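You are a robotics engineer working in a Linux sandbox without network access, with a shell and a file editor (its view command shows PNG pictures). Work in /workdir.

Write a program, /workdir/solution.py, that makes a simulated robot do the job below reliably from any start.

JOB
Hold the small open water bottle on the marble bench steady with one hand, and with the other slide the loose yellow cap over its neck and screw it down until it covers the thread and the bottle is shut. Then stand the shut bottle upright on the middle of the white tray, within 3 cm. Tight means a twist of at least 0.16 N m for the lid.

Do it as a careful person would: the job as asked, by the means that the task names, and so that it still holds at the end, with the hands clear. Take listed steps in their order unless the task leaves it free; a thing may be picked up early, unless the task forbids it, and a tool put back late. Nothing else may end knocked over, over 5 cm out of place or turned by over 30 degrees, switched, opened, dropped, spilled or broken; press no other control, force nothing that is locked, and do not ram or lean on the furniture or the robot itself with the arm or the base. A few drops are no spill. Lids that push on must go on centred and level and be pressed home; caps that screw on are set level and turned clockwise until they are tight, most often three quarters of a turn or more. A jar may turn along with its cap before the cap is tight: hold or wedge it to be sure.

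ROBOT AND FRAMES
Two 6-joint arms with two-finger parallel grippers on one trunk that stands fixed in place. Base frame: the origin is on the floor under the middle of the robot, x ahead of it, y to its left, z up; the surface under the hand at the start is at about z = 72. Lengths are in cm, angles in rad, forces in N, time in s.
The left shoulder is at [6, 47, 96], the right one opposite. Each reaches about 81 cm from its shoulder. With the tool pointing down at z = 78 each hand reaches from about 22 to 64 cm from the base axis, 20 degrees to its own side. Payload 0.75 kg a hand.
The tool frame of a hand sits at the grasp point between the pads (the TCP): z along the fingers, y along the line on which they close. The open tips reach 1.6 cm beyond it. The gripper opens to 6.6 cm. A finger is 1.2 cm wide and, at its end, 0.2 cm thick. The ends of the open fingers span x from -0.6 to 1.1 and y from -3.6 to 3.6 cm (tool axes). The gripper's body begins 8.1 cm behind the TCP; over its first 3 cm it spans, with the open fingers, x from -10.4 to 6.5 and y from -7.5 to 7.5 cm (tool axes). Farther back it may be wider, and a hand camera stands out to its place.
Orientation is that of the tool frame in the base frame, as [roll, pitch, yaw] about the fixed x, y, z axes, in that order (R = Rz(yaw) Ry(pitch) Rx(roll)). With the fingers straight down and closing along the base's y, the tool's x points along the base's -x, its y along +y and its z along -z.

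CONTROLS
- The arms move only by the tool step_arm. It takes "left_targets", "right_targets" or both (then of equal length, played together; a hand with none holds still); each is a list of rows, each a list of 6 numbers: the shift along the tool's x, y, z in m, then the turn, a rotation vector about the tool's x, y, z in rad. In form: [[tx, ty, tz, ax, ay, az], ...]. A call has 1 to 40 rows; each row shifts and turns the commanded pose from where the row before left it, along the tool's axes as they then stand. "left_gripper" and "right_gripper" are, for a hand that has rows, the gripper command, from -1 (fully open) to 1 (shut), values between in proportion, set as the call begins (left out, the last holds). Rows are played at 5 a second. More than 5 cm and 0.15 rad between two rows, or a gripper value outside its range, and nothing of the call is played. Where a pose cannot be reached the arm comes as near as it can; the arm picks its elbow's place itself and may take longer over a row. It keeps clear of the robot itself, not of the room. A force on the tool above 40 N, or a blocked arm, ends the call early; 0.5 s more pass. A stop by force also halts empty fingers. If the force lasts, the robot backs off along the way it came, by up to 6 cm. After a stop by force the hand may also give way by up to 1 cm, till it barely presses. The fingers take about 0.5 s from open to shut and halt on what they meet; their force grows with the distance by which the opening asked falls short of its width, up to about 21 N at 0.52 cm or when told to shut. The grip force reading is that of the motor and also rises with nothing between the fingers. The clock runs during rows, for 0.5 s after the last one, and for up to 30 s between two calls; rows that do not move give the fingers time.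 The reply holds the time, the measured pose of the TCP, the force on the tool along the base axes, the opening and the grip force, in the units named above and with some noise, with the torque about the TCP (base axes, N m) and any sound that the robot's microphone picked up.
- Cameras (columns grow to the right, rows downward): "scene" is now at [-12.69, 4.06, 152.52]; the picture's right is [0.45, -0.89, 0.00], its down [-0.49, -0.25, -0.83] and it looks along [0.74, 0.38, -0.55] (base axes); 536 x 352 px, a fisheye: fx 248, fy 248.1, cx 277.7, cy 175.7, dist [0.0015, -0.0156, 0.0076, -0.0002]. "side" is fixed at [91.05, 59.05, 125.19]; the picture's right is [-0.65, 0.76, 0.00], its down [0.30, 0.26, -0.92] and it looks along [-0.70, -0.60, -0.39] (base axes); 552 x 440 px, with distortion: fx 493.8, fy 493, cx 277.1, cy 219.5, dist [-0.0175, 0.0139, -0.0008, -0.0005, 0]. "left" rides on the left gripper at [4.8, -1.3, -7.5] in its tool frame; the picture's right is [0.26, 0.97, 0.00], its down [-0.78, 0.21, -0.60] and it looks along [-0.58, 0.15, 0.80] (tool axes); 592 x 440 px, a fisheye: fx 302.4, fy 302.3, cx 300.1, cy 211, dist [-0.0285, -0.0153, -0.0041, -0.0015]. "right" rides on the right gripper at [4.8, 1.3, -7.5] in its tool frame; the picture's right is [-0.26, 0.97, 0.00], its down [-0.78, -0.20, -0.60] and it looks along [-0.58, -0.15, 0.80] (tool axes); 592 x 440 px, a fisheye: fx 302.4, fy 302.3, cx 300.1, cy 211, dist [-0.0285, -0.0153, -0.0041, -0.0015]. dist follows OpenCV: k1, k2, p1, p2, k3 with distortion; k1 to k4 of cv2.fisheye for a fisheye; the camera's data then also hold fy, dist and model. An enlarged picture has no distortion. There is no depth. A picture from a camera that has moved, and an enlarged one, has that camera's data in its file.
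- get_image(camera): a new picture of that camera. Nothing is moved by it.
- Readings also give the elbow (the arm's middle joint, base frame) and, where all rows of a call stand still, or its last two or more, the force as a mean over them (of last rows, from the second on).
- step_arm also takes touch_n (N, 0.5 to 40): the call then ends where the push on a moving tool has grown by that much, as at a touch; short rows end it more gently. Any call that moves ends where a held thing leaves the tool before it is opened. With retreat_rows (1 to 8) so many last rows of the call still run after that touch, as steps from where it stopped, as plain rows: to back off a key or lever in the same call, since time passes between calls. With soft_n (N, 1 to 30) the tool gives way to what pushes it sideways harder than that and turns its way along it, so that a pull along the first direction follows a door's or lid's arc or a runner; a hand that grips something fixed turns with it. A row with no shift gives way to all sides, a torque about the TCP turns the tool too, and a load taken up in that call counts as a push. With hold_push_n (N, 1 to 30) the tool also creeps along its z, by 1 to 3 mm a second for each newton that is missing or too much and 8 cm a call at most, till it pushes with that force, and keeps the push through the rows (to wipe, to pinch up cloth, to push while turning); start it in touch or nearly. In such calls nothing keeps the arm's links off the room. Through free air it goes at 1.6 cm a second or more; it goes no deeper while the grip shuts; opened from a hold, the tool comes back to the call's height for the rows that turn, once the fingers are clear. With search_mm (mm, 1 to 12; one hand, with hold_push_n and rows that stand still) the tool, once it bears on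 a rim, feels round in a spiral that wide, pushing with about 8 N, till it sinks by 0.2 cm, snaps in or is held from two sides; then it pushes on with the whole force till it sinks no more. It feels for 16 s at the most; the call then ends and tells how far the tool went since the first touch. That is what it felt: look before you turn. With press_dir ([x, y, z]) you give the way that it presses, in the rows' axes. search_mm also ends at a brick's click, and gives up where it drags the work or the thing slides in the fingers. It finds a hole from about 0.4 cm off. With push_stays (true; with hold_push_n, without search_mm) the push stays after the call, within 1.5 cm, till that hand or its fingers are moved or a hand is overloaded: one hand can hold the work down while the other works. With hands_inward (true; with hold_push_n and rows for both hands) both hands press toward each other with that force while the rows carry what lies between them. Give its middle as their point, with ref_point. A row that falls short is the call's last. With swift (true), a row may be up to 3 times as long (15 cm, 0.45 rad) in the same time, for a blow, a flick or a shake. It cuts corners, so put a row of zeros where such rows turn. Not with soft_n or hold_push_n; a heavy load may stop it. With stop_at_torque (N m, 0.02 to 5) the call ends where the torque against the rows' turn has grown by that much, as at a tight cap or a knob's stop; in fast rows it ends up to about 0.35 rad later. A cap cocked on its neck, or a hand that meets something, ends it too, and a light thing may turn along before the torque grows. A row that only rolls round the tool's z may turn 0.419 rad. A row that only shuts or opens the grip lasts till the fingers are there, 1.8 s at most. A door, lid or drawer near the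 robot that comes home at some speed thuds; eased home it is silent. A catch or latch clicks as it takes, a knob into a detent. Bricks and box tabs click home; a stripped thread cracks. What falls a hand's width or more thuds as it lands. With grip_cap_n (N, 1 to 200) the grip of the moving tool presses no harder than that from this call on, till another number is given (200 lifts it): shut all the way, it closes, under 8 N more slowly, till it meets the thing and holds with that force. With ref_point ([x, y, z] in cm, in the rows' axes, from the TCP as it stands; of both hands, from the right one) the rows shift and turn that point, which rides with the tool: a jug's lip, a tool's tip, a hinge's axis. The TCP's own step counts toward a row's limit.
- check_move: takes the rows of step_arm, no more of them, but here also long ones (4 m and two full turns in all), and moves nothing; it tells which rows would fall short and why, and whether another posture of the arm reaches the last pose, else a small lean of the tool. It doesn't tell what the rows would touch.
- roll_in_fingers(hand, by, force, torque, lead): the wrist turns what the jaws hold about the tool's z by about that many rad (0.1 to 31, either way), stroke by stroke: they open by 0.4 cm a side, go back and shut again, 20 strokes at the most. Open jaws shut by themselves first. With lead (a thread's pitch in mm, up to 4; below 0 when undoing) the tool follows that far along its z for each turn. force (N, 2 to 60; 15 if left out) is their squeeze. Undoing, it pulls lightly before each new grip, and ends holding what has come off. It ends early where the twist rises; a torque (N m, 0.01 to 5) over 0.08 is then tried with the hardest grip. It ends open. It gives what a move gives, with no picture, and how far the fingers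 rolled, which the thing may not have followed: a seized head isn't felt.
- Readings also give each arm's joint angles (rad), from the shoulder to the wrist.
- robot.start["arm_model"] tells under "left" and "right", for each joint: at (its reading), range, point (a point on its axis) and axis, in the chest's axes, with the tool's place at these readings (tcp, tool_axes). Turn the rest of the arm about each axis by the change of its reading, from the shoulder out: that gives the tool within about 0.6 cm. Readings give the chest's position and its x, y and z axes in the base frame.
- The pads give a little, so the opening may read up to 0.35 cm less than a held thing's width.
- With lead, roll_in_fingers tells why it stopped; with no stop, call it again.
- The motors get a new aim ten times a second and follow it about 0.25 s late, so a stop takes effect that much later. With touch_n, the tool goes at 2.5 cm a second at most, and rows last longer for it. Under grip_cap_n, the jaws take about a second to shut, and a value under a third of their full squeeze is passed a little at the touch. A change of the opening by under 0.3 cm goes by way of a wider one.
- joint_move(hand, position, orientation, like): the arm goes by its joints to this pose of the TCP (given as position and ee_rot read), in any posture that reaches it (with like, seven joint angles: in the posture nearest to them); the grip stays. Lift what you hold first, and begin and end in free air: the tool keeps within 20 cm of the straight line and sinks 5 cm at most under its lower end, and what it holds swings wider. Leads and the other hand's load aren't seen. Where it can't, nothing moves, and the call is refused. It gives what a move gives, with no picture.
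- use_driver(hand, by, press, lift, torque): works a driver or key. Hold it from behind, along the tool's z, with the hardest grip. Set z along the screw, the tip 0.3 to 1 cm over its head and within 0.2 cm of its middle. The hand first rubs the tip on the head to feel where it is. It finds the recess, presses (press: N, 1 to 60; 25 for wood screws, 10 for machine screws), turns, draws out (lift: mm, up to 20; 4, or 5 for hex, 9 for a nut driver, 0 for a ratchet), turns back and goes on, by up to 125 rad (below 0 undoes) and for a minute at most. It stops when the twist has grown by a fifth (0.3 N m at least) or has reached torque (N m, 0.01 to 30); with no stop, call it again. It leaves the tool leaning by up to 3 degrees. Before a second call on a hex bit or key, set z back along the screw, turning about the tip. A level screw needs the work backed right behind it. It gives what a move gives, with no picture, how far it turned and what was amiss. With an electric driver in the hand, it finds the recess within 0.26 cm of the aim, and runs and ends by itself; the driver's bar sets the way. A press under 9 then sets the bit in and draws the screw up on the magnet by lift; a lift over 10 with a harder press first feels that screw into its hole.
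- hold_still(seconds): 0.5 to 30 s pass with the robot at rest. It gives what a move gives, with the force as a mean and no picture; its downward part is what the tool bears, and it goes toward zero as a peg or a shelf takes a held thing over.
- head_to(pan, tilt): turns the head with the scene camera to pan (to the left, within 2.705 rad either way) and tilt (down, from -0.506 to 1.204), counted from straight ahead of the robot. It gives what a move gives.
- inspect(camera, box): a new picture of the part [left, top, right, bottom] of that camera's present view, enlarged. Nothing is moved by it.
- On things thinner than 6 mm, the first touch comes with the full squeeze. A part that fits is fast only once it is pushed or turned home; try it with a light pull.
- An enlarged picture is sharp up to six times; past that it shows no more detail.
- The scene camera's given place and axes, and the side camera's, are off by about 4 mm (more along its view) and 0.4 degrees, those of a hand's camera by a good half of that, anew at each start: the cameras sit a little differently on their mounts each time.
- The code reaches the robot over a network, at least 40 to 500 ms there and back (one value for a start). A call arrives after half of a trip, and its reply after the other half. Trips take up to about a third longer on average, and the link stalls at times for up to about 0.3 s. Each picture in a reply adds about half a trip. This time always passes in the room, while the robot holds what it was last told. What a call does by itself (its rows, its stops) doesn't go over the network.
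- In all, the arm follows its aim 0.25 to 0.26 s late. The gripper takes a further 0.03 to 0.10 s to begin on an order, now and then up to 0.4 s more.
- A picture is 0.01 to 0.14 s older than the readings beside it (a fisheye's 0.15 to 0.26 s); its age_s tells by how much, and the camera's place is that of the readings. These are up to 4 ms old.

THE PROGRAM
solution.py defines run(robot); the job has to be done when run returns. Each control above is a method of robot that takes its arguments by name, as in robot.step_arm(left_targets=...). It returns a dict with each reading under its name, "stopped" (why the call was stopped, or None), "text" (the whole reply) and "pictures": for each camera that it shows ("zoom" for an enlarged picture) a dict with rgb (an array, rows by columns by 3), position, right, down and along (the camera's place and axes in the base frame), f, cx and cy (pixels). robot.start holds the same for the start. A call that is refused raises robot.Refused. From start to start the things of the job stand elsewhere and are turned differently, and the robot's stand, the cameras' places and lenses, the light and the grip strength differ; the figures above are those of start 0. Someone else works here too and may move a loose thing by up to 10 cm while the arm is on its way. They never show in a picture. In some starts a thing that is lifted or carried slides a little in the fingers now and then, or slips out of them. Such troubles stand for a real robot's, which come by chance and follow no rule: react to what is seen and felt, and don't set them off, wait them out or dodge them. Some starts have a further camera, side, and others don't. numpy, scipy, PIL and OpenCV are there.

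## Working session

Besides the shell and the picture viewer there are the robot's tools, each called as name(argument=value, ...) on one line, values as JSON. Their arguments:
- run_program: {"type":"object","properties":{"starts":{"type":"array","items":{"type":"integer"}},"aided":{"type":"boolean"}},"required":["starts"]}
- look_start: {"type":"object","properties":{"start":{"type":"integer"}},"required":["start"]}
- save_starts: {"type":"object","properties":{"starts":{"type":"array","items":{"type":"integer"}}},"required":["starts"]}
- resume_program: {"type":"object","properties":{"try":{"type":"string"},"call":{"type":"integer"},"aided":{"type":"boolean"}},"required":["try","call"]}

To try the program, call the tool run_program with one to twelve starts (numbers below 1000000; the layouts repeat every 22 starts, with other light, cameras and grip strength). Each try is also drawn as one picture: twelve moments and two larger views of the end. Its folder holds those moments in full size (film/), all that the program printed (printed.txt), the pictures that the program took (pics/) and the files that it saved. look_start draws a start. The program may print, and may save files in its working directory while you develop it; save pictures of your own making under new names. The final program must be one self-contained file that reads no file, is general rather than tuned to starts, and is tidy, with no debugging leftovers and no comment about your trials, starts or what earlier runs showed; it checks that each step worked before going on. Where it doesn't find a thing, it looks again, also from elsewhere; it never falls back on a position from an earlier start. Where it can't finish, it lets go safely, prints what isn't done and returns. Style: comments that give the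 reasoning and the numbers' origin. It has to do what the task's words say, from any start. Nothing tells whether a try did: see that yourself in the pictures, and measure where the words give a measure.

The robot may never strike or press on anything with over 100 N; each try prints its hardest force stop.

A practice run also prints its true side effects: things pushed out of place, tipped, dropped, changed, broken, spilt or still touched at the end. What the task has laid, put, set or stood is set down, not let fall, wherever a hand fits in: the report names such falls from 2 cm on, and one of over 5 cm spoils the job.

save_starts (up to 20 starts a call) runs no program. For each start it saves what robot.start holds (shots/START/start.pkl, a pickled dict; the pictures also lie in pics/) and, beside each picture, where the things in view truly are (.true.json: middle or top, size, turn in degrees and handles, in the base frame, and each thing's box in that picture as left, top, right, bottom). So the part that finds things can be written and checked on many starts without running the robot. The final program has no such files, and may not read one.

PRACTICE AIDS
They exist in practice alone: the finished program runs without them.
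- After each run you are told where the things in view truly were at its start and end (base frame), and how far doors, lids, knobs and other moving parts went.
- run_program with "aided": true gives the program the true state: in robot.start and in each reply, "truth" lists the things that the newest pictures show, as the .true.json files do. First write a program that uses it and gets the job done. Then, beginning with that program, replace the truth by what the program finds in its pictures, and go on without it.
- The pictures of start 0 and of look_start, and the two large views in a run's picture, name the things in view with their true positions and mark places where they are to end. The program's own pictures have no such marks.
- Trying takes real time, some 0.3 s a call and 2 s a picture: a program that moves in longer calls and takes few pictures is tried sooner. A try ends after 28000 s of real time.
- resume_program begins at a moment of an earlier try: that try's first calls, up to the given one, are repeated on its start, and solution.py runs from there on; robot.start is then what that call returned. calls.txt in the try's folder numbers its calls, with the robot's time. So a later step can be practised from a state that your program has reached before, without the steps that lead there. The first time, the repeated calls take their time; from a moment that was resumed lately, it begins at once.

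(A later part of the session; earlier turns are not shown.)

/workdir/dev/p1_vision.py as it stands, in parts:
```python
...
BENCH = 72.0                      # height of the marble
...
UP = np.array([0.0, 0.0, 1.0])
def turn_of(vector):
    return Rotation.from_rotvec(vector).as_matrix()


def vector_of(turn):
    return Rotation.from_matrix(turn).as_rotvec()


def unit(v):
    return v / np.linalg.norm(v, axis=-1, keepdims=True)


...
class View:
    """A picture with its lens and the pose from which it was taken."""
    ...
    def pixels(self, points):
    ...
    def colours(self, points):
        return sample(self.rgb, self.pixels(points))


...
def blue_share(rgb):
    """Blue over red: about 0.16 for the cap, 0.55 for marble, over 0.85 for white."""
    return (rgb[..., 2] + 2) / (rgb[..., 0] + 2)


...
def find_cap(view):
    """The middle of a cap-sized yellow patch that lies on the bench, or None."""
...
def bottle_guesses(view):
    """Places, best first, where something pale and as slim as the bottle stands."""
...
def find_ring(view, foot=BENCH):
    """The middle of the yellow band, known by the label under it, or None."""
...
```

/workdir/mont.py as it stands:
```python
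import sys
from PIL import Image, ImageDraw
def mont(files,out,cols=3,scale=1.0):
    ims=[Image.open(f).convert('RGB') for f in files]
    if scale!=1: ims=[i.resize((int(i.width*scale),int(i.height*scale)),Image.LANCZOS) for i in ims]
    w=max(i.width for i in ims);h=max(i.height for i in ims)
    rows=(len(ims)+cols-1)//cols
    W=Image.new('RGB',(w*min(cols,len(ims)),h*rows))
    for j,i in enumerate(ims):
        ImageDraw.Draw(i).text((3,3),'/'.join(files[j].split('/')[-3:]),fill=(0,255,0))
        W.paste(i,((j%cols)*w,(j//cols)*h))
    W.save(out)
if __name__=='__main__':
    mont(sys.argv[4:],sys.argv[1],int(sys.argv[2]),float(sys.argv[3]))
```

```bash
cd /workdir/dev; cat > p2_marble.py <<'E'


class Marble:
    """The veins of the bench as the head camera sees them: a map to find a hand camera by.

    The arms' readings are off by degrees, the head camera only by tenths of one. So a hand
    picture is laid flat on the bench and its pose is changed till the veins meet the map's.
    """

    CELL = 0.15
    XS, YS = np.arange(18, 85, CELL), np.arange(-66, 48, CELL)

    def __init__(self, views):
        self.grid = np.stack(np.broadcast_arrays(self.XS[:, None], self.YS, BENCH), -1)
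        veins, seen = zip(*map(self.veins, views))
        self.map = sum(veins) / np.maximum(sum(seen), 1)

    def veins(self, view):
        """Fine contrast of the marble seen from above, and where marble is seen at all."""
        rgb = cv2.GaussianBlur(view.colours(self.grid), (0, 0), 1.0) + 1
        share, light = blue_share(rgb), rgb.sum(2)
        seen = (share > 0.38) & (share < 0.74) & (light > 120)
        seen = cv2.erode(seen.astype(np.uint8), np.ones((5, 5), np.uint8)).astype(np.float32)
        grey = np.log(rgb[..., 1] + rgb[..., 2]) * seen
        smooth = cv2.GaussianBlur(grey, (0, 0), 6) / (cv2.GaussianBlur(seen, (0, 0), 6) + 1e-6)
        return np.clip((grey - smooth) * seen, -0.06, 0.06), seen   # clipped: shadows' edges

    def matches(self, view, half, reach):
        """Pairs of places: a patch of the picture, and where the map has that patch."""
        veins, seen = self.veins(view)
        pairs = []
        for i in range(half, len(self.XS) - half, half):
            for j in range(half, len(self.YS) - half, half):
                box = np.s_[i - half:i + half, j - half:j + half]
                if seen[box].mean() < 0.8:
                    continue
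                top, left = max(i - half - reach, 0), max(j - half - reach, 0)
                area = self.map[top:i + half + reach, left:j + half + reach]
                fit = cv2.matchTemplate(area, veins[box], cv2.TM_CCORR)
                a, b = np.unravel_index(fit.argmax(), fit.shape)
                if not (0 < a < fit.shape[0] - 1 and 0 < b < fit.shape[1] - 1):
                    continue
                full = np.linalg.norm(veins[box]) * np.linalg.norm(area[a:a + 2 * half, b:b + 2 * half])
                if fit[a, b] > 0.45 * full:
                    slip = [top + a + half - i + peak_offset(*fit[a - 1:a + 2, b]),
                            left + b + half - j + peak_offset(*fit[a, b - 1:b + 2]), 0]
                    pairs.append((self.grid[i, j], self.grid[i, j] + self.CELL * np.array(slip)))
        return np.array(pairs)

    def locate(self, view):
        """Puts the view at its true pose. False, with the view unchanged, if it can't."""
        place, axes = view.place, view.axes
        change = np.zeros(6)
        for half, reach, slack in ((24, 44, 3.0), (16, 8, 1.2), (16, 4, 0.8)):   # in cells
            pairs = self.matches(view, half, reach)
            if len(pairs) < 12:
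                break
            rays = (pairs[:, 0] - view.place) @ view.axes

            def misses(change):
                eye, way = place + change[3:], rays @ (turn_of(change[:3]) @ axes).T
                hit = eye + way * ((BENCH - eye[2]) / way[:, 2])[:, None]
                return (hit - pairs[:, 1])[:, :2] / self.CELL

            for scale in (10 * slack, 3 * slack, slack):
                change = least_squares(lambda c: np.r_[misses(c).ravel(), c[:3] * 10, c[3:]],
                                       change, loss="cauchy", f_scale=scale).x
            view.place, view.axes = place + change[3:], turn_of(change[:3]) @ axes
        else:
            good = np.linalg.norm(misses(change), axis=1) < 1.5
            self.last = (int(good.sum()), len(good))  #DBG
            if good.sum() >= 50 and good.mean() > 0.5:
                return True
        view.place, view.axes = place, axes
        return False


def peak_offset(before, peak, after):
    """Where a parabola through three samples has its top."""
    return 0.5 * (before - after) / np.minimum(before - 2 * peak + after, -1e-9)
E
cat > p3_arm.py <<'E'


# ---------------------------------------------------------------- arms

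FREE = [0, 1, 3, 4, 5, 6]    # the readings list seven joints, of which the third is fixed
# Friction holds each joint this far (rad) behind its command, whichever way it last went.
PLAY = np.array([3.0, 15.0, 7.5, 2.5, 3.5, 3.5]) / 1000
OPEN, SHUT, SPAN = -1.0, 1.0, 6.6


def pointing_down(heading):
    """Tool axes with the fingers straight down and the camera looking along the heading."""
    return turn_of(heading * UP) @ np.diag([-1.0, 1.0, -1.0])


def pointing_out(heading, dip=0.0):
    """Tool axes with the fingers along the heading, closing level, the camera below."""
    return turn_of(heading * UP) @ turn_of([0, dip - np.pi / 2, 0]) @ pointing_down(0)


def opening(width):
    return 1 - 2 * width / SPAN


class Arm:
    """One arm, moved in true coordinates.

    It keeps three things: the pose last commanded (rows count from there), where each joint
    stands in its friction band, and how far the true hand lies from the pose that is read.
    """

    def __init__(self, rig, name):
        self.rig, self.name = rig, name
        model, chest = rig.robot.start["arm_model"][name], rig.robot.start["chest position"]
        self.rest = np.array(model["at"])[FREE]
        self.limits = np.array(model["range"])[FREE].T
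        self.points = np.array(model["point"])[FREE] + chest
        self.hinges = unit(np.array(model["axis"])[FREE])
        self.rest_place = np.array(model["tcp"]) + chest
        self.rest_axes = Rotation.from_matrix(np.array(model["tool_axes"]).T).as_matrix()
        self.shoulder = self.points[1]
        self.shift, self.twist = np.zeros(3), np.eye(3)
        self.forget_command()

    def reading(self, what):
        return np.array(self.rig.state[f"{self.name}_{what}"])

    def read_pose(self):
        return self.reading("position"), Rotation.from_euler("xyz", self.reading("ee_rot")).as_matrix()

    def pose(self):
        place, axes = self.read_pose()
        return place + self.shift, self.twist @ axes

    def width(self):
        return float(self.reading("grip_width"))

    def forward(self, joints):
        """The tool's place and axes at these joint angles, and the Jacobian."""
        turn, offset, hinges, points = np.eye(3), np.zeros(3), [], []
        for hinge, point, angle in zip(self.hinges, self.points, joints - self.rest):
            hinges.append(turn @ hinge)
            points.append(turn @ point + offset)
            step = turn_of(hinge * angle)
            offset, turn = offset + turn @ (point - step @ point), turn @ step
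        place = turn @ self.rest_place + offset
        jacobian = np.c_[np.cross(hinges, place - np.array(points)), hinges].T
        return place, turn @ self.rest_axes, jacobian

    def inverse(self, place, axes, joints):
        """The joint angles near the given ones that reach a pose, or None."""
        weight = np.array([1, 1, 1, 30, 30, 30])     # 1 rad counts as 30 cm
        for _ in range(50):
            at, turned, jacobian = self.forward(joints)
            miss = weight * np.r_[place - at, vector_of(axes @ turned.T)]
            if np.linalg.norm(miss) < 2e-3:
                return joints
            jacobian = weight[:, None] * jacobian
            step = np.linalg.solve(jacobian.T @ jacobian + 0.05 * np.eye(6), jacobian.T @ miss)
            joints = np.clip(joints + step * min(1, 0.3 / np.abs(step).max()), *self.limits)
        return None

    def joints(self):
        """From the tool's pose where that works, since it is read more finely than the joints."""
        coarse = self.reading("joint angles")[FREE]
        fine = self.inverse(*self.read_pose(), coarse)
        return coarse if fine is None else fine

    def forget_command(self):
        self.command, self.play = self.joints(), np.zeros(6)

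    def plan(self, place, axes, pace, spin):
        """Joint commands along the straight way to a true pose, each led by its friction."""
        start_place, start_axes = self.read_pose()
        shift, turn = place - self.shift - start_place, vector_of(self.twist.T @ axes @ start_axes.T)
        count = int(np.clip(np.ceil(max(np.linalg.norm(shift) / pace, np.linalg.norm(turn) / spin)), 1, 38))
        joints = turned_at = self.joints()
        base, play, commands = self.command - self.play - joints, self.play, []
        for part in np.arange(1, count + 1) / count:
            joints = self.inverse(start_place + part * shift, turn_of(part * turn) @ start_axes, joints)
            if joints is None:
                raise Trouble(f"the {self.name} hand cannot reach {np.round(place)}")
            moves = np.abs(joints - turned_at) > 0.0007
            play = np.where(moves, PLAY * np.sign(joints - turned_at), play)
            turned_at = np.where(moves, joints, turned_at)
            commands.append(base + joints + play)
        return commands

    def rows(self, commands):
        poses = [self.forward(joints)[:2] for joints in [self.command, *commands]]
        return [[*map(float, (p1 - p0) @ a0 / 100), *map(float, vector_of(a0.T @ a1))]
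                for (p0, a0), (p1, a1) in zip(poses, poses[1:])]

    def send(self, commands, grip=None, **options):
        """Plays joint commands. True if they ran to their end."""
        before = self.joints()
        options[f"{self.name}_targets"] = self.rows(commands) + [[0.0] * 6]
        if grip is not None:
            options[f"{self.name}_gripper"] = grip
        reply = self.rig.call("step_arm", **options)
        if reply["stopped"] or "out of reach" in reply["text"]:
            print("EARLY", self.name, reply["stopped"], [l for l in reply["text"].split("\n") if "reach" in l])  #DBG
            self.forget_command()
            return False
        self.play = np.clip(self.play + commands[-1] - self.command - (self.joints() - before), -PLAY, PLAY)
        self.command = commands[-1]
        return True

    def move(self, place, axes=None, pace=2.5, spin=0.12, **options):
        """Straight to a true pose, at so many cm and rad a row."""
        axes = self.pose()[1] if axes is None else axes
        return self.send(self.plan(place, axes, pace, spin), **options)

    def settle(self, place, axes, within=0.06, tries=5):
        """Repeats a move till the readings show the hand there."""
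        for _ in range(tries):
            at, turned = self.pose()
            if np.linalg.norm(place - at) < within and np.linalg.norm(vector_of(axes @ turned.T)) < 0.01:
                break
            self.move(place, axes, pace=1.0)

    def grip(self, value, rows=3, **options):
        self.send([self.command] * rows, grip=value, **options)
        return self.width()

    def swing(self, place, axes, like):
        """By the joints to a true pose; for changes of posture, in free air."""
        place, axes = place - self.shift, self.twist.T @ axes
        joints = self.inverse(place, axes, np.array(like, float))
        if joints is None:
            raise Trouble(f"the {self.name} hand cannot reach {np.round(place)}")
        before = self.joints()
        self.rig.call("joint_move", hand=self.name, position=place.tolist(),
                      orientation=Rotation.from_matrix(axes).as_euler("xyz").tolist(),
                      like=np.insert(joints, 2, 0).tolist())
        self.command, self.play = joints, PLAY * np.sign(joints - before)

    def look(self, marble=None):
        """A picture from the hand camera at its true pose; the marble, if given, renews that."""
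        view = self.rig.picture(self.name)
        read_place, read_axes = view.place, view.axes
        tool = self.read_pose()[0]
        view.place = tool + self.shift + self.twist @ (read_place - tool)
        view.axes = self.twist @ read_axes
        view.located = marble is not None and marble.locate(view)
        if view.located:
            self.twist = view.axes @ read_axes.T
            self.shift = view.place + self.twist @ (tool - read_place) - tool
        if marble is not None: print("  look", self.name, view.located, getattr(marble, "last", None), "shift", self.shift, "twist", np.degrees(vector_of(self.twist)))  #DBG
        return view


class Trouble(Exception):
    """A step cannot be done."""


class Rig:
    """The robot with its latest readings."""

    def __init__(self, robot):
        self.robot, self.state = robot, robot.start
        self.left, self.right = Arm(self, "left"), Arm(self, "right")

    def call(self, tool, **arguments):
        self.state = getattr(self.robot, tool)(**arguments)
        return self.state

    def picture(self, camera):
        reply = self.robot.get_image(camera=camera)
        debug_picture(self, camera, reply)  #DBG
        return View(reply["pictures"][camera])

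    def enlarged(self, camera, view, point, half):
        """The part of a view round a point, enlarged, at that view's pose."""
        size = np.array(view.rgb.shape[1::-1])
        middle = np.clip(np.round(view.pixels(np.array(point, float))), half, size - half)
        box = [int(edge) for edge in (*(middle - half), *(middle + half))]
        reply = self.robot.inspect(camera=camera, box=box)
        debug_picture(self, "zoom", reply)  #DBG
        zoom = View(reply["pictures"]["zoom"])
        zoom.place, zoom.axes = view.place, view.axes
        return zoom
E
cat > dbg.py <<'E'


import pickle, os
np.set_printoptions(precision=2, suppress=True, linewidth=200)
def debug_picture(rig, camera, reply):
    if reply.get("truth"): rig.truth = {**getattr(rig, "truth", {}), **{t["name"]: t for t in reply["truth"]}}
def truth(rig):
    T = {**getattr(rig, "truth", {}), **{t["name"]: t for t in rig.state.get("truth", [])}}
    return " ".join(f"{n[:5]} {T[n]['centre']} yaw {T[n]['yaw']} tilt {T[n]['tilt']};" for n in ("still water bottle", "lid") if n in T)
def show(arm, tag="", goal=None):
    p, R = arm.pose()
    print(f"[{arm.rig.state['time']}] {tag} {arm.name} p", p, "z", R[:, 2], *(() if goal is None else ("err", p - goal)), "F", arm.reading("contact_force"), "T", arm.reading("wrist_torque"), "w", arm.width(), arm.reading("gripper_force"), truth(arm.rig))
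def extra(reply):
    print("   >>", reply["stopped"], [l for l in reply["text"].split("\n") if not l.startswith(("left_", "right_", "time", "chest", "head"))])
E
cat > e4.py <<'E'
def run(robot):
    rig=Rig(robot);L,R=rig.left,rig.right
    R.move(np.array([28,-42,110.]),pointing_down(0),pace=4);L.move(np.array([22,42,110.]),pointing_down(0),pace=4)
    rig.call('head_to',pan=0,tilt=0.85)
    wide=rig.picture('scene')
    marble=Marble([rig.enlarged('scene',wide,[45,y,72],90) for y in(25,-25)])
    g=bottle_guesses(wide)[0];ring=find_ring(rig.enlarged('scene',wide,g+13*UP,40));print('ring',ring)
    d=unit((ring-L.shoulder)*[1,1,0]);hd=np.arctan2(d[1],d[0])
    L.swing(ring-16*d+2*UP,pointing_out(hd,0.3),[-hd,0.2,2.2,0,-0.8,0]);show(L)
    L.look(marble)
    tg=ring-10*d-1.5*UP;L.move(tg,pointing_out(hd));show(L,'',tg);L.look(marble)
    L.settle(tg,pointing_out(hd));show(L,'',tg)
    for dz in(0.7,0,-0.6,-1.0,-1.4,-1.8,-2.2,-3.0):
        tg=ring+dz*UP
        if dz==0.7: L.move(tg-6*d,pointing_out(hd))
        L.move(tg,pointing_out(hd),pace=1.5);show(L,f'dz {dz}',tg)
        L.settle(tg,pointing_out(hd));show(L,'  settled',tg)
        L.grip(SHUT,rows=7,grip_cap_n=6);show(L,'  shut',tg)
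        if dz in(-1.4,): 
            L.look(marble);v=rig.picture('side');rig.enlarged('side',v,ring,40)
        L.grip(OPEN)
    tg=ring-1.4*UP;L.move(tg,pointing_out(hd));L.settle(tg,pointing_out(hd))
    L.grip(SHUT,rows=7,grip_cap_n=200);show(L,'full',tg)
    for k in range(3):
        tg=tg+1.0*UP;L.move(tg,pointing_out(hd),pace=0.5);show(L,'lift',tg)
    v=rig.picture('side');rig.enlarged('side',v,ring,40)
    for k in range(3):
        tg=tg-1.0*UP;L.move(tg,pointing_out(hd),pace=0.5);show(L,'lower',tg)
    L.grip(OPEN);show(L,'open',tg)
E
cat > mk.sh <<'E'
cd /workdir/dev; cat p1_vision.py p2_marble.py p3_arm.py "$@" dbg.py > ../solution.py
E
bash mk.sh e4.py
```

```text
(no output)
```

run_program(starts=[0], aided=true)

```text
start 0: the program ran to its end; ended at 117 s after 83 calls; force stops 0; side effects: none; picture: runs/008_start0/film.png
truly, at the start (base frame, cm): still water bottle middle [36.8, -11.2, 82.6], turned 81.0 degrees; white tray middle [41.6, 23.5, 72.9], turned 94.0 degrees; lid middle [39.0, -20.0, 72.6], turned -90.0 degrees; flask lid middle [72.5, -0.9, 101.2], turned -87.0 degrees
truly, at the end (base frame, cm): still water bottle middle [36.7, -11.5, 82.6], turned 79.0 degrees; white tray middle [41.6, 23.5, 72.9], turned 94.0 degrees; lid middle [39.0, -20.0, 72.6], turned -90.0 degrees; steel flask middle [72.6, -2.4, 86.6], turned -87.0 degrees; flask lid middle [72.5, -0.9, 101.2], turned -87.0 degrees
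 tilt 0;
[91.3] dz -3.0 left p [ 37.54 -11.04  89.01] z [ 0.48 -0.88  0.  ] err [-0.02 -0.11  0.16] F [-6.3 14.5  7.9] T [ 0.35  0.08 -0.06] w 6.6 0.0 still [36.8, -11.2, 82.6] yaw 80.0 tilt 0; lid [39.0, -20.0, 72.6] yaw -90.0 tilt 0;
[93.2]   settled left p [ 37.53 -10.95  88.82] z [ 0.48 -0.88 -0.  ] err [-0.03 -0.02 -0.03] F [-0.3 -2.6  4.1] T [-0.28 -0.15  0.09] w 6.6 0.0 still [36.8, -11.2, 82.6] yaw 80.0 tilt 0; lid [39.0, -20.0, 72.6] yaw -90.0 tilt 0;
[96.8]   shut left p [ 37.62 -10.84  88.64] z [ 0.48 -0.88 -0.  ] err [ 0.06  0.09 -0.21] F [ 1.5 -3.6  3.5] T [0.26 0.18 0.03] w 4.45 3.4 still [36.6, -11.3, 82.7] yaw 80.0 tilt 1; lid [39.0, -20.0, 72.6] yaw -90.0 tilt 0;
[106.7] full left p [ 37.71 -10.85  90.67] z [ 0.48 -0.88  0.01] err [0.15 0.08 0.22] F [ 0.2 -1.2  4.6] T [0.27 0.26 0.08] w 2.92 20.9 still [36.7, -11.3, 82.7] yaw 80.0 tilt 1; lid [39.0, -20.0, 72.6] yaw -90.0 tilt 0;
[107.8] lift left p [ 37.63 -10.79  90.7 ] z [ 0.48 -0.88 -0.01] err [ 0.07  0.14 -0.75] F [  7.4 -13.5 -12.7] T [-0.35 -0.15  0.07] w 2.92 20.8 still [36.6, -11.2, 82.7] yaw 80.0 tilt 1; lid [39.0, -20.0, 72.6] yaw -90.0 tilt 0;
[109.4] lift left p [ 37.41 -10.83  91.  ] z [ 0.48 -0.88 -0.03] err [-0.15  0.1  -1.45] F [ 10.2 -17.2 -18.2] T [-0.32 -0.08  0.1 ] w 2.86 19.6 still [36.3, -11.4, 82.9] yaw 80.0 tilt 1; lid [39.0, -20.0, 72.6] yaw -90.0 tilt 0;
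[111.2] lift left p [ 37.44 -10.91  93.2 ] z [ 0.48 -0.88 -0.01] err [-0.12  0.02 -0.25] F [  5.4  -9.3 -15.6] T [ 0.17  0.01 -0.09] w 2.86 19.9 still [36.4, -11.6, 85.1] yaw 80.0 tilt 2; lid [39.0, -20.0, 72.6] yaw -90.0 tilt 0;
[112.5] lower left p [ 37.53 -10.88  93.62] z [ 0.48 -0.88  0.01] err [-0.03  0.05  1.17] F [-7.6 14.2  3. ] T [0.26 0.16 0.08] w 2.62 14.7 still [36.4, -11.4, 85.1] yaw 80.0 tilt 0; lid [39.0, -20.0, 72.6] yaw -90.0 tilt 0;
[114.3] lower left p [ 37.73 -10.9   91.56] z [ 0.48 -0.88  0.01] err [0.17 0.03 0.11] F [-7.4 16.5  4.7] T [ 0.39  0.14 -0.09] w 2.41 20.5 still [36.6, -11.4, 82.7] yaw 80.0 tilt 0; lid [39.0, -20.0, 72.6] yaw -90.0 tilt 0;
[115.8] lower left p [ 37.72 -11.1   91.52] z [ 0.48 -0.88  0.03] err [ 0.16 -0.17  1.07] F [-6.7 16.8  7.5] T [0.1  0.2  0.08] w 2.41 20.4 still [36.7, -11.6, 82.7] yaw 80.0 tilt 0; lid [39.0, -20.0, 72.6] yaw -90.0 tilt 0;
[117.4] open left p [ 37.53 -11.23  91.56] z [ 0.48 -0.88  0.03] err [-0.03 -0.3   1.11] F [-5.4 11.1  5.1] T [ 0.09  0.   -0.04] w 6.6 0.0 still [36.7, -11.5, 82.6] yaw 79.0 tilt 0; lid [39.0, -20.0, 72.6] yaw -90.0 tilt 0;
```

```bash
cd /workdir; d=$(ls -d runs/* | tail -1); cut -c1-260 $d/printed.txt | sed 's/lid \[.*//'; ls $d/pics | grep png
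```

```text
ring [ 37.55 -10.93  91.85]
[9.5]  left p [30.03  3.15 93.71] z [ 0.46 -0.84 -0.3 ] F [ 2.4 -2.7  6.8] T [0.25 0.19 0.08] w 6.6 0.1 still [36.8, -11.2, 82.6] yaw 81.0 tilt 0; 
  look left True (216, 254) shift [ 1.5   1.21 -0.2 ] twist [ 2.48 -1.93  0.34]
[11.6]  left p [32.75 -2.03 90.25] z [ 0.48 -0.88 -0.01] err [-0.02  0.12 -0.1 ] F [-3.7 10.8  9. ] T [ 0.37  0.09 -0.07] w 6.6 0.1 still [36.8, -11.2, 82.6] yaw 81.0 tilt 0; 
  look left True (50, 59) shift [ 2.    0.85 -0.35] twist [ 2.73 -2.34  1.42]
[16.8]  left p [32.75 -2.17 90.6 ] z [ 0.48 -0.88  0.  ] err [-0.03 -0.02  0.25] F [-3.8 10.6  4.1] T [-0.27 -0.18 -0.09] w 6.6 0.0 still [36.8, -11.2, 82.6] yaw 81.0 tilt 0; 
[19.7] dz 0.7 left p [ 37.74 -10.75  92.19] z [ 0.48 -0.88 -0.01] err [ 0.18  0.18 -0.36] F [-8.9 15.2  5.3] T [-0.3  -0.15  0.04] w 6.6 0.0 still [36.8, -11.2, 82.6] yaw 81.0 tilt 0; 
[21.7]   settled left p [ 37.58 -10.96  92.55] z [ 0.48 -0.88  0.  ] err [ 0.02 -0.03 -0.  ] F [-1.6  6.  -3.1] T [ 0.23  0.11 -0.08] w 6.6 0.0 still [36.8, -11.2, 82.6] yaw 81.0 tilt 0; 
[26.8]   shut left p [ 37.62 -11.07  92.73] z [ 0.48 -0.88  0.  ] err [ 0.06 -0.14  0.18] F [ 0.   0.5 -0.7] T [-0.25 -0.27 -0.04] w 2.31 5.4 still [36.6, -11.3, 82.7] yaw 81.0 tilt 1; 
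[29.4] dz 0 left p [ 37.56 -11.03  92.35] z [ 0.48 -0.88  0.01] err [ 0.  -0.1  0.5] F [ 0.5 -5.1  4.7] T [0.18 0.1  0.1 ] w 6.56 0.0 still [36.8, -11.2, 82.6] yaw 81.0 tilt 0; 
[34.1]   settled left p [ 37.51 -10.95  91.7 ] z [ 0.48 -0.88 -0.  ] err [-0.05 -0.02 -0.15] F [-2.3  2.5 -8.1] T [0.05 0.07 0.07] w 6.56 0.1 still [36.8, -11.2, 82.6] yaw 81.0 tilt 0; 
[39.3]   shut left p [ 37.7  -10.96  92.11] z [ 0.48 -0.88  0.01] err [ 0.14 -0.03  0.26] F [-0.7  1.9 -0.8] T [-0.17 -0.14 -0.06] w 2.35 6.1 still [36.7, -11.3, 82.7] yaw 80.0 tilt 1; 
[41.8] dz -0.6 left p [ 37.61 -11.    91.72] z [ 0.48 -0.88  0.01] err [ 0.05 -0.07  0.47] F [ 1.4 -2.   5.3] T [ 0.36  0.14 -0.05] w 6.6 0.1 still [36.8, -11.2, 82.6] yaw 80.0 tilt 0; 
[46.6]   settled left p [ 37.64 -10.91  91.29] z [ 0.48 -0.88  0.  ] err [0.08 0.02 0.04] F [ 3.6 -3.  -6.9] T [ 0.27  0.13 -0.08] w 6.6 0.0 still [36.8, -11.2, 82.6] yaw 80.0 tilt 0; 
[51.6]   shut left p [ 37.58 -11.02  91.45] z [ 0.48 -0.88  0.  ] err [ 0.02 -0.09  0.2 ] F [ 1.   0.5 -1.6] T [-0.29 -0.11 -0.08] w 2.52 5.4 still [36.6, -11.3, 82.7] yaw 80.0 tilt 1; 
[54.1] dz -1.0 left p [ 37.53 -10.93  91.17] z [ 0.48 -0.88  0.01] err [-0.03 -0.    0.32] F [ 0.6 -4.5  5.3] T [0.26 0.19 0.07] w 6.56 0.0 still [36.8, -11.2, 82.6] yaw 80.0 tilt 0; 
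[57.0]   settled left p [ 37.56 -10.93  90.87] z [ 0.48 -0.88  0.  ] err [ 0.   -0.    0.02] F [ 1.9 -3.1 -5.1] T [ 0.38  0.09 -0.05] w 6.56 0.1 still [36.8, -11.2, 82.6] yaw 80.0 tilt 0; 
[61.9]   shut left p [ 37.6  -10.94  90.94] z [ 0.48 -0.88  0.  ] err [ 0.04 -0.01  0.09] F [ 2.3 -2.6 -0.5] T [-0.28 -0.22 -0.05] w 2.86 5.8 still [36.6, -11.3, 82.7] yaw 81.0 tilt 1; 
[64.4] dz -1.4 left p [ 37.49 -10.98  90.74] z [ 0.48 -0.88  0.01] err [-0.07 -0.05  0.29] F [-4.4  7.9  7.2] T [0.33 0.21 0.07] w 6.56 0.0 still [36.8, -11.2, 82.6] yaw 81.0 tilt 0; 
[65.4]   settled left p [ 37.55 -10.92  90.5 ] z [ 0.48 -0.88  0.  ] err [-0.01  0.01  0.05] F [-6.5  9.3  6.2] T [-0.31 -0.13  0.1 ] w 6.56 0.1 still [36.8, -11.2, 82.6] yaw 81.0 tilt 0; 
[70.1]   shut left p [ 37.83 -10.81  90.39] z [ 0.48 -0.88  0.  ] err [ 0.27  0.12 -0.06] F [-1.8  5.7  5.5] T [ 0.05 -0.05  0.  ] w 3.2 4.4 still [36.8, -11.3, 82.7] yaw 80.0 tilt 0; 
  look left False (50, 59) shift [ 2.    0.85 -0.35] twist [ 2.73 -2.34  1.42]
[73.0] dz -1.8 left p [ 37.58 -10.9   89.93] z [ 0.48 -0.88 -0.  ] err [ 0.02  0.03 -0.12] F [-4.5  9.8  7.7] T [0.26 0.19 0.12] w 6.6 0.1 still [36.8, -11.2, 82.6] yaw 80.0 tilt 0; 
[74.9]   settled left p [ 37.56 -10.92  90.06] z [ 0.48 -0.88  0.  ] err [0.   0.01 0.01] F [ 1.5 -0.9 -5.5] T [-0.13 -0.12 -0.07] w 6.6 0.0 still [36.8, -11.2, 82.6] yaw 80.0 tilt 0; 
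[79.1]   shut left p [ 37.54 -10.93  90.  ] z [ 0.48 -0.88 -0.01] err [-0.02 -0.   -0.05] F [ 1.6 -5.4 -0.7] T [-0.29 -0.14  0.09] w 3.54 6.1 still [36.6, -11.3, 82.7] yaw 80.0 tilt 1; 
[81.6] dz -2.2 left p [ 37.51 -10.92  89.77] z [ 0.48 -0.88  0.  ] err [-0.05  0.01  0.12] F [-3.9 10.3  7.5] T [ 0.27  0.03 -0.08] w 6.6 0.1 still [36.8, -11.3, 82.6] yaw 80.0 tilt 0; 
[84.5]   settled left p [ 37.61 -10.92  89.66] z [ 0.48 -0.88  0.  ] err [0.05 0.01 0.01] F [ 4.4 -8.6 -7.6] T [-0.25 -0.09  0.06] w 6.6 0.1 still [36.8, -11.3, 82.6] yaw 80.0 tilt 0; 
[88.8]   shut left p [ 37.6  -10.87  89.68] z [ 0.48 -0.88  0.  ] err [0.04 0.06 0.03] F [ 6.6 -9.   0.5] T [ 0.06  0.02 -0.07] w 3.74 5.2 still [36.6, -11.3, 82.7] yaw 80.0 tilt 1; 
[91.3] dz -3.0 left p [ 37.54 -11.04  89.01] z [ 0.48 -0.88  0.  ] err [-0.02 -0.11  0.16] F [-6.3 14.5  7.9] T [ 0.35  0.08 -0.06] w 6.6 0.0 still [36.8, -11.2, 82.6] yaw 80.0 tilt 0; 
[93.2]   settled left p [ 37.53 -10.95  88.82] z [ 0.48 -0.88 -0.  ] err [-0.03 -0.02 -0.03] F [-0.3 -2.6  4.1] T [-0.28 -0.15  0.09] w 6.6 0.0 still [36.8, -11.2, 82.6] yaw 80.0 tilt 0; 
[96.8]   shut left p [ 37.62 -10.84  88.64] z [ 0.48 -0.88 -0.  ] err [ 0.06  0.09 -0.21] F [ 1.5 -3.6  3.5] T [0.26 0.18 0.03] w 4.45 3.4 still [36.6, -11.3, 82.7] yaw 80.0 tilt 1; 
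[106.7] full left p [ 37.71 -10.85  90.67] z [ 0.48 -0.88  0.01] err [0.15 0.08 0.22] F [ 0.2 -1.2  4.6] T [0.27 0.26 0.08] w 2.92 20.9 still [36.7, -11.3, 82.7] yaw 80.0 tilt 1; 
[107.8] lift left p [ 37.63 -10.79  90.7 ] z [ 0.48 -0.88 -0.01] err [ 0.07  0.14 -0.75] F [  7.4 -13.5 -12.7] T [-0.35 -0.15  0.07] w 2.92 20.8 still [36.6, -11.2, 82.7] yaw 80.0 tilt 1; 
[109.4] lift left p [ 37.41 -10.83  91.  ] z [ 0.48 -0.88 -0.03] err [-0.15  0.1  -1.45] F [ 10.2 -17.2 -18.2] T [-0.32 -0.08  0.1 ] w 2.86 19.6 still [36.3, -11.4, 82.9] yaw 80.0 tilt 1; 
[111.2] lift left p [ 37.44 -10.91  93.2 ] z [ 0.48 -0.88 -0.01] err [-0.12  0.02 -0.25] F [  5.4  -9.3 -15.6] T [ 0.17  0.01 -0.09] w 2.86 19.9 still [36.4, -11.6, 85.1] yaw 80.0 tilt 2; 
[112.5] lower left p [ 37.53 -10.88  93.62] z [ 0.48 -0.88  0.01] err [-0.03  0.05  1.17] F [-7.6 14.2  3. ] T [0.26 0.16 0.08] w 2.62 14.7 still [36.4, -11.4, 85.1] yaw 80.0 tilt 0; 
[114.3] lower left p [ 37.73 -10.9   91.56] z [ 0.48 -0.88  0.01] err [0.17 0.03 0.11] F [-7.4 16.5  4.7] T [ 0.39  0.14 -0.09] w 2.41 20.5 still [36.6, -11.4, 82.7] yaw 80.0 tilt 0; 
[115.8] lower left p [ 37.72 -11.1   91.52] z [ 0.48 -0.88  0.03] err [ 0.16 -0.17  1.07] F [-6.7 16.8  7.5] T [0.1  0.2  0.08] w 2.41 20.4 still [36.7, -11.6, 82.7] yaw 80.0 tilt 0; 
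[117.4] open left p [ 37.53 -11.23  91.56] z [ 0.48 -0.88  0.03] err [-0.03 -0.3   1.11] F [-5.4 11.1  5.1] T [ 0.09  0.   -0.04] w 6.6 0.0 still [36.7, -11.5, 82.6] yaw 79.0 tilt 0; 
000_left.png
000_right.png
000_scene.png
000_side.png
005_scene.png
006_zoom.png
007_zoom.png
008_zoom.png
010_left.png
013_left.png
059_left.png
060_side.png
061_zoom.png
095_side.png
096_zoom.png
```

```bash
cd /workdir; python3 mont.py /tmp/m.png 3 1 runs/008_start0/pics/{013_left,059_left,060_side,061_zoom,096_zoom,095_side}.png
```

```text
(no output)
```

View /tmp/m.png

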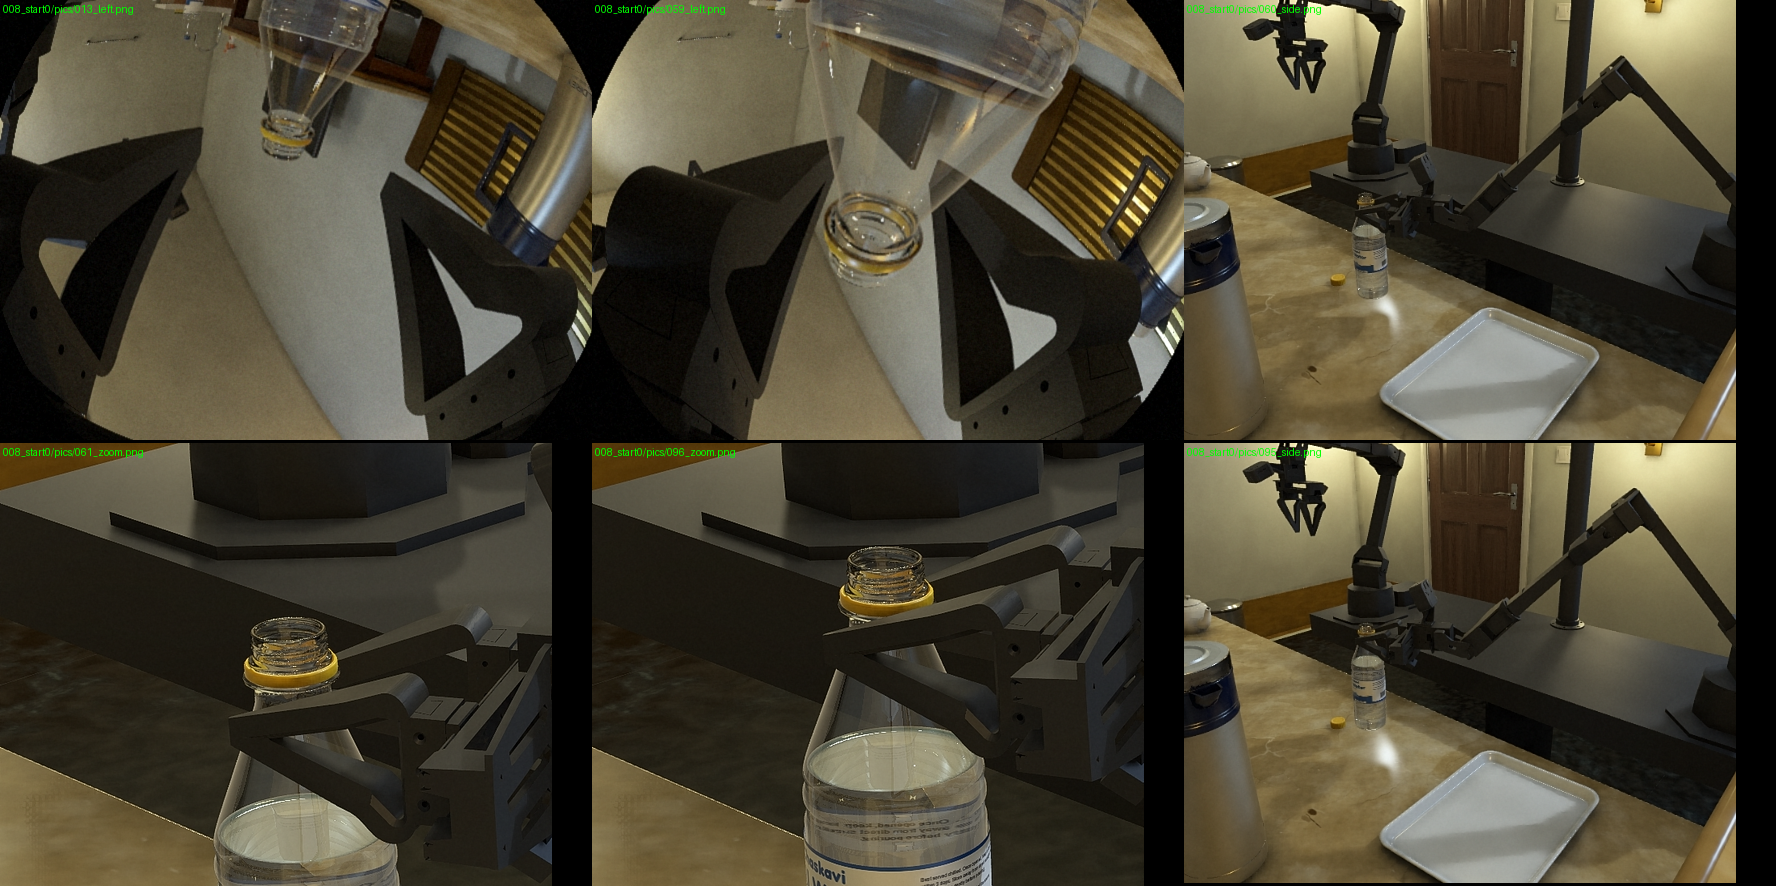

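```bash
cd /workdir/dev; cat > e5.py <<'E'
def run(robot):
    rig=Rig(robot);L,R=rig.left,rig.right
    R.move(np.array([28,-42,110.]),pointing_down(0),pace=4);L.move(np.array([22,42,110.]),pointing_down(0),pace=4)
    rig.call('head_to',pan=0,tilt=0.85)
    wide=rig.picture('scene')
    zs=[rig.enlarged('scene',wide,[45,y,72],90) for y in(25,-25)];marble=Marble(zs)
    cap=find_cap(zs[1]);print('cap',cap)
    g=bottle_guesses(wide)[0];ring=find_ring(rig.enlarged('scene',wide,g+13*UP,40));print('ring',ring)
    d=unit((ring-L.shoulder)*[1,1,0]);hd=np.arctan2(d[1],d[0])
    L.swing(ring-16*d+2*UP,pointing_out(hd,0.35),[-hd,0.2,2.2,0,-0.8,0]);show(L)
    L.look(marble)
    tg=ring-13*d-1.0*UP;L.move(tg,pointing_out(hd,0.15));show(L,'',tg);L.look(marble)
    tg=ring-2.4*UP;L.move(tg-6*d,pointing_out(hd));L.move(tg,pointing_out(hd),pace=1.5);L.settle(tg,pointing_out(hd),0.12);show(L,'',tg)
    L.grip(SHUT,rows=7,grip_cap_n=6);show(L,'soft',tg)
    L.grip(SHUT,rows=3,grip_cap_n=200);show(L,'full',tg)
    A=pointing_down(0)
    R.move(cap+[0,-3,18],A,pace=4);v=R.look(marble);cap=find_cap(v);print('cap',cap)
    R.move(cap+[0,0,6],A);v=R.look(marble);cap=find_cap(v);print('cap',cap)
    tg=np.r_[cap[:2],BENCH+1.6+0.15]
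    R.move(tg+1.5*UP,A,pace=1);R.settle(tg+1.5*UP,A);show(R,'above',tg);v=R.look(marble);print(find_cap(v))
    R.move(tg,A,pace=0.5);show(R,'down',tg);R.settle(tg,A,0.1);show(R,'down',tg);R.look(marble)
    R.grip(SHUT,rows=4);show(R,'shut',tg)
    v=R.look(marble)
    R.move(tg+4*UP,A,pace=1);show(R,'up');v=R.look(marble);rig.enlarged('right',v,R.pose()[0]-1*UP,90)
    hov=ring+(LIP_UP-RING_UP+1.6+0.15)*UP
    R.move(np.r_[tg[:2],hov[2]+4],A);show(R,'up')
    R.move(hov+3*UP,A);show(R,'over',hov);v=R.look(marble);rig.enlarged('right',v,ring+2*UP,110)
    R.move(hov+0.8*UP,A,pace=1);R.settle(hov+0.8*UP,A);show(R,'over',hov);v=R.look(marble);rig.enlarged('right',v,ring+2*UP,110)
    v=L.look();rig.enlarged('left',v,ring+2*UP,90)
    v=rig.picture('side');rig.enlarged('side',v,ring+3*UP,40)
    rig.enlarged('scene',wide,ring+2*UP,40)
    pickle.dump(dict(ring=ring,hov=hov,map=marble.map,start=robot.start,arms={a.name:{k:v for k,v in a.__dict__.items() if k!='rig'} for a in(L,R)}),open('state.pkl','wb'))
E
bash mk.sh e5.py
```

```text
(no output)
```

run_program(starts=[7], aided=true)

```text
start 7: the program ran to its end; ended at 77 s after 60 calls; force stops 0; side effects: water bottle is still touched; water bottle/cap is still touched; picture: runs/009_start7/film.png
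truly, at the start (base frame, cm): still water bottle middle [41.1, -9.4, 82.6], turned -122.0 degrees; white tray middle [44.9, 16.5, 72.9], turned -127.0 degrees; lid middle [39.0, -25.0, 72.6], turned -90.0 degrees
truly, at the end (base frame, cm): still water bottle middle [40.8, -9.4, 82.8], turned -123.0 degrees; white tray middle [44.9, 16.5, 72.9], turned -127.0 degrees; lid middle [41.0, -9.8, 95.1], turned -90.0 degrees; flask lid middle [72.5, -5.9, 101.2], turned -87.0 degrees; steel flask middle [72.6, -7.5, 86.6], turned -87.0 degrees
truly, parts that move: left low cupboard door turns from 0 (shut) to 108 (open) degrees: 0 at the start, 0 to 0 on the way, 0 at the end
82.7] yaw -122.0 tilt 1; lid [39.0, -25.0, 72.6] yaw -90.0 tilt 0;
  look right True (310, 321) shift [0.63 0.45 0.14] twist [ 1.14  0.49 -1.34]
cap [ 40.02 -24.72  72.65]
  look right True (224, 232) shift [0.74 0.38 0.1 ] twist [ 0.79  0.43 -1.63]
cap [ 40.02 -24.78  72.65]
[43.7] above right p [ 40.17 -24.61  75.54] z [ 0.01  0.01 -1.  ] err [0.15 0.16 1.79] F [-8.7 -6.6  2.9] T [ 0.15 -0.28  0.1 ] w 6.61 0.0 still [40.8, -9.5, 82.7] yaw -123.0 tilt 1; lid [39.0, -25.0, 72.6] yaw -90.0 tilt 0;
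  look right True (197, 204) shift [0.77 0.32 0.08] twist [ 0.72  0.39 -1.67]
[ 40.03 -24.8   72.65]
[46.5] down right p [ 40.08 -24.58  73.94] z [ 0.01  0.   -1.  ] err [0.06 0.19 0.19] F [-7.2 -5.   5.6] T [-0.11  0.05  0.02] w 6.61 0.2 still [40.8, -9.5, 82.7] yaw -123.0 tilt 1; lid [39.0, -25.0, 72.6] yaw -90.0 tilt 0;
[52.3] down right p [ 40.14 -24.85  73.69] z [ 0.  0. -1.] err [ 0.12 -0.08 -0.06] F [11.6  6.8 -5.5] T [-0.26  0.34 -0.08] w 6.61 0.1 still [40.8, -9.5, 82.7] yaw -123.0 tilt 1; lid [39.0, -25.0, 72.6] yaw -90.0 tilt 0;
  look right True (164, 176) shift [0.79 0.33 0.09] twist [ 0.64  0.38 -1.7 ]
[55.4] shut right p [ 40.08 -24.87  73.73] z [ 0. -0. -1.] err [ 0.06 -0.1  -0.02] F [ 4.6  1.6 -0.6] T [ 0.02 -0.05  0.  ] w 3.04 26.8 still [40.8, -9.5, 82.7] yaw -123.0 tilt 0; lid [38.9, -25.3, 72.7] yaw -90.0 tilt 0;
  look right True (114, 127) shift [0.77 0.36 0.08] twist [ 0.64  0.38 -1.75]
[58.1] up right p [ 40.1  -24.78  77.5 ] z [-0. -0. -1.] F [ 0.5  2.1 -7.6] T [-0.12  0.06  0.05] w 3.04 26.4 still [40.8, -9.5, 82.7] yaw -123.0 tilt 0; lid [39.0, -25.2, 76.5] yaw -90.0 tilt 1;
  look right True (141, 146) shift [0.72 0.37 0.05] twist [ 0.76  0.46 -1.67]
[62.1] up right p [ 40.17 -24.74  99.1 ] z [ 0.  0. -1.] F [ 0.6 -0.1 -8.8] T [ 0.11 -0.35 -0.01] w 3.04 27.3 still [40.8, -9.4, 82.7] yaw -123.0 tilt 0; lid [39.0, -25.0, 98.2] yaw -89.0 tilt 0;
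[64.5] over right p [42.32 -9.42 98.37] z [ 0.01  0.01 -1.  ] err [ 0.16 -0.07  3.32] F [-15.5 -16.5  -7.5] T [ 0.35 -0.2   0.05] w 3.04 26.7 still [40.8, -9.4, 82.7] yaw -123.0 tilt 0; lid [41.1, -9.8, 97.4] yaw -89.0 tilt 0;
  look right True (332, 350) shift [0.7  0.37 0.07] twist [ 0.89  0.95 -0.82]
[73.7] over right p [42.17 -9.44 96.08] z [ 0.    0.01 -1.  ] err [ 0.01 -0.09  1.03] F [1.9 1.8 4.2] T [-0.36  0.19  0.05] w 3.04 27.2 still [40.8, -9.4, 82.7] yaw -123.0 tilt 0; lid [41.0, -9.8, 95.1] yaw -90.0 tilt 0;
  look right True (328, 338) shift [0.73 0.37 0.07] twist [ 0.88  0.96 -0.9 ]
```

```bash
cd /workdir; d=$(ls -d runs/* | tail -1); cut -c1-290 $d/printed.txt | head -24; tail -3 $d/calls.txt; python3 mont.py /tmp/m.png 3 1 $(ls $d/pics/*png | tail -12)
```

```text
cap [ 39.89 -24.7   72.65]
ring [42.16 -9.35 91.85]
[11.7]  left p [33.59  4.16 93.71] z [ 0.51 -0.79 -0.35] F [ 2.8 -1.4  7.8] T [ 0.32  0.13 -0.03] w 6.61 0.0 still [41.1, -9.4, 82.6] yaw -122.0 tilt 0; lid [39.0, -25.0, 72.6] yaw -90.0 tilt 0;
  look left True (168, 207) shift [1.12 0.51 0.18] twist [-2.63  2.36  2.05]
[14.1]  left p [35.19  1.7  90.97] z [ 0.54 -0.83 -0.15] err [0.05 0.11 0.12] F [-5.7  9.4  8.1] T [0.27 0.29 0.07] w 6.61 0.1 still [41.1, -9.4, 82.6] yaw -122.0 tilt 0; lid [39.0, -25.0, 72.6] yaw -90.0 tilt 0;
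  look left True (62, 85) shift [1.36 0.51 0.05] twist [-2.64  2.4   1.9 ]
[24.1]  left p [42.03 -9.35 89.61] z [ 0.54 -0.84  0.  ] err [-0.13  0.    0.16] F [  9.6 -13.8 -12.6] T [-0.29 -0.22 -0.13] w 6.61 0.1 still [41.1, -9.4, 82.6] yaw -122.0 tilt 0; lid [39.0, -25.0, 72.6] yaw -90.0 tilt 0;
[28.4] soft left p [42.02 -9.35 89.59] z [ 0.54 -0.84 -0.  ] err [-0.14  0.    0.14] F [ 4.7 -8.  -4.5] T [-0.33 -0.22 -0.03] w 3.51 4.9 still [41.0, -9.5, 82.7] yaw -122.0 tilt 1; lid [39.0, -25.0, 72.6] yaw -90.0 tilt 0;
[30.0] full left p [42.04 -9.32 89.65] z [ 0.54 -0.84 -0.  ] err [-0.12  0.03  0.2 ] F [ 6.9 -9.9 -2.3] T [ 0.37  0.15 -0.06] w 3.31 24.7 still [41.0, -9.5, 82.7] yaw -122.0 tilt 1; lid [39.0, -25.0, 72.6] yaw -90.0 tilt 0;
  look right True (310, 321) shift [0.63 0.45 0.14] twist [ 1.14  0.49 -1.34]
cap [ 40.02 -24.72  72.65]
  look right True (224, 232) shift [0.74 0.38 0.1 ] twist [ 0.79  0.43 -1.63]
cap [ 40.02 -24.78  72.65]
[43.7] above right p [ 40.17 -24.61  75.54] z [ 0.01  0.01 -1.  ] err [0.15 0.16 1.79] F [-8.7 -6.6  2.9] T [ 0.15 -0.28  0.1 ] w 6.61 0.0 still [40.8, -9.5, 82.7] yaw -123.0 tilt 1; lid [39.0, -25.0, 72.6] yaw -90.0 tilt 0;
  look right True (197, 204) shift [0.77 0.32 0.08] twist [ 0.72  0.39 -1.67]
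[ 40.03 -24.8   72.65]
[46.5] down right p [ 40.08 -24.58  73.94] z [ 0.01  0.   -1.  ] err [0.06 0.19 0.19] F [-7.2 -5.   5.6] T [-0.11  0.05  0.02] w 6.61 0.2 still [40.8, -9.5, 82.7] yaw -123.0 tilt 1; lid [39.0, -25.0, 72.6] yaw -90.0 tilt 0;
[52.3] down right p [ 40.14 -24.85  73.69] z [ 0.  0. -1.] err [ 0.12 -0.08 -0.06] F [11.6  6.8 -5.5] T [-0.26  0.34 -0.08] w 6.61 0.1 still [40.8, -9.5, 82.7] yaw -123.0 tilt 1; lid [39.0, -25.0, 72.6] yaw -90.0 tilt 0;
  look right True (164, 176) shift [0.79 0.33 0.09] twist [ 0.64  0.38 -1.7 ]
[55.4] shut right p [ 40.08 -24.87  73.73] z [ 0. -0. -1.] err [ 0.06 -0.1  -0.02] F [ 4.6  1.6 -0.6] T [ 0.02 -0.05  0.  ] w 3.04 26.8 still [40.8, -9.5, 82.7] yaw -123.0 tilt 0; lid [38.9, -25.3, 72.7] yaw -90.0 tilt 0;
  look right True (114, 127) shift [0.77 0.36 0.08] twist [ 0.64  0.38 -1.75]
[58.1] up right p [ 40.1  -24.78  77.5 ] z [-0. -0. -1.] F [ 0.5  2.1 -7.6] T [-0.12  0.06  0.05] w 3.04 26.4 still [40.8, -9.5, 82.7] yaw -123.0 tilt 0; lid [39.0, -25.2, 76.5] yaw -90.0 tilt 1;
  look right True (141, 146) shift [0.72 0.37 0.05] twist [ 0.76  0.46 -1.67]
[62.1] up right p [ 40.17 -24.74  99.1 ] z [ 0.  0. -1.] F [ 0.6 -0.1 -8.8] T [ 0.11 -0.35 -0.01] w 3.04 27.3 still [40.8, -9.4, 82.7] yaw -123.0 tilt 0; lid [39.0, -25.0, 98.2] yaw -89.0 tilt 0;
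58 76.4 s get_image
59 76.8 s inspect
60 77.2 s inspect
```

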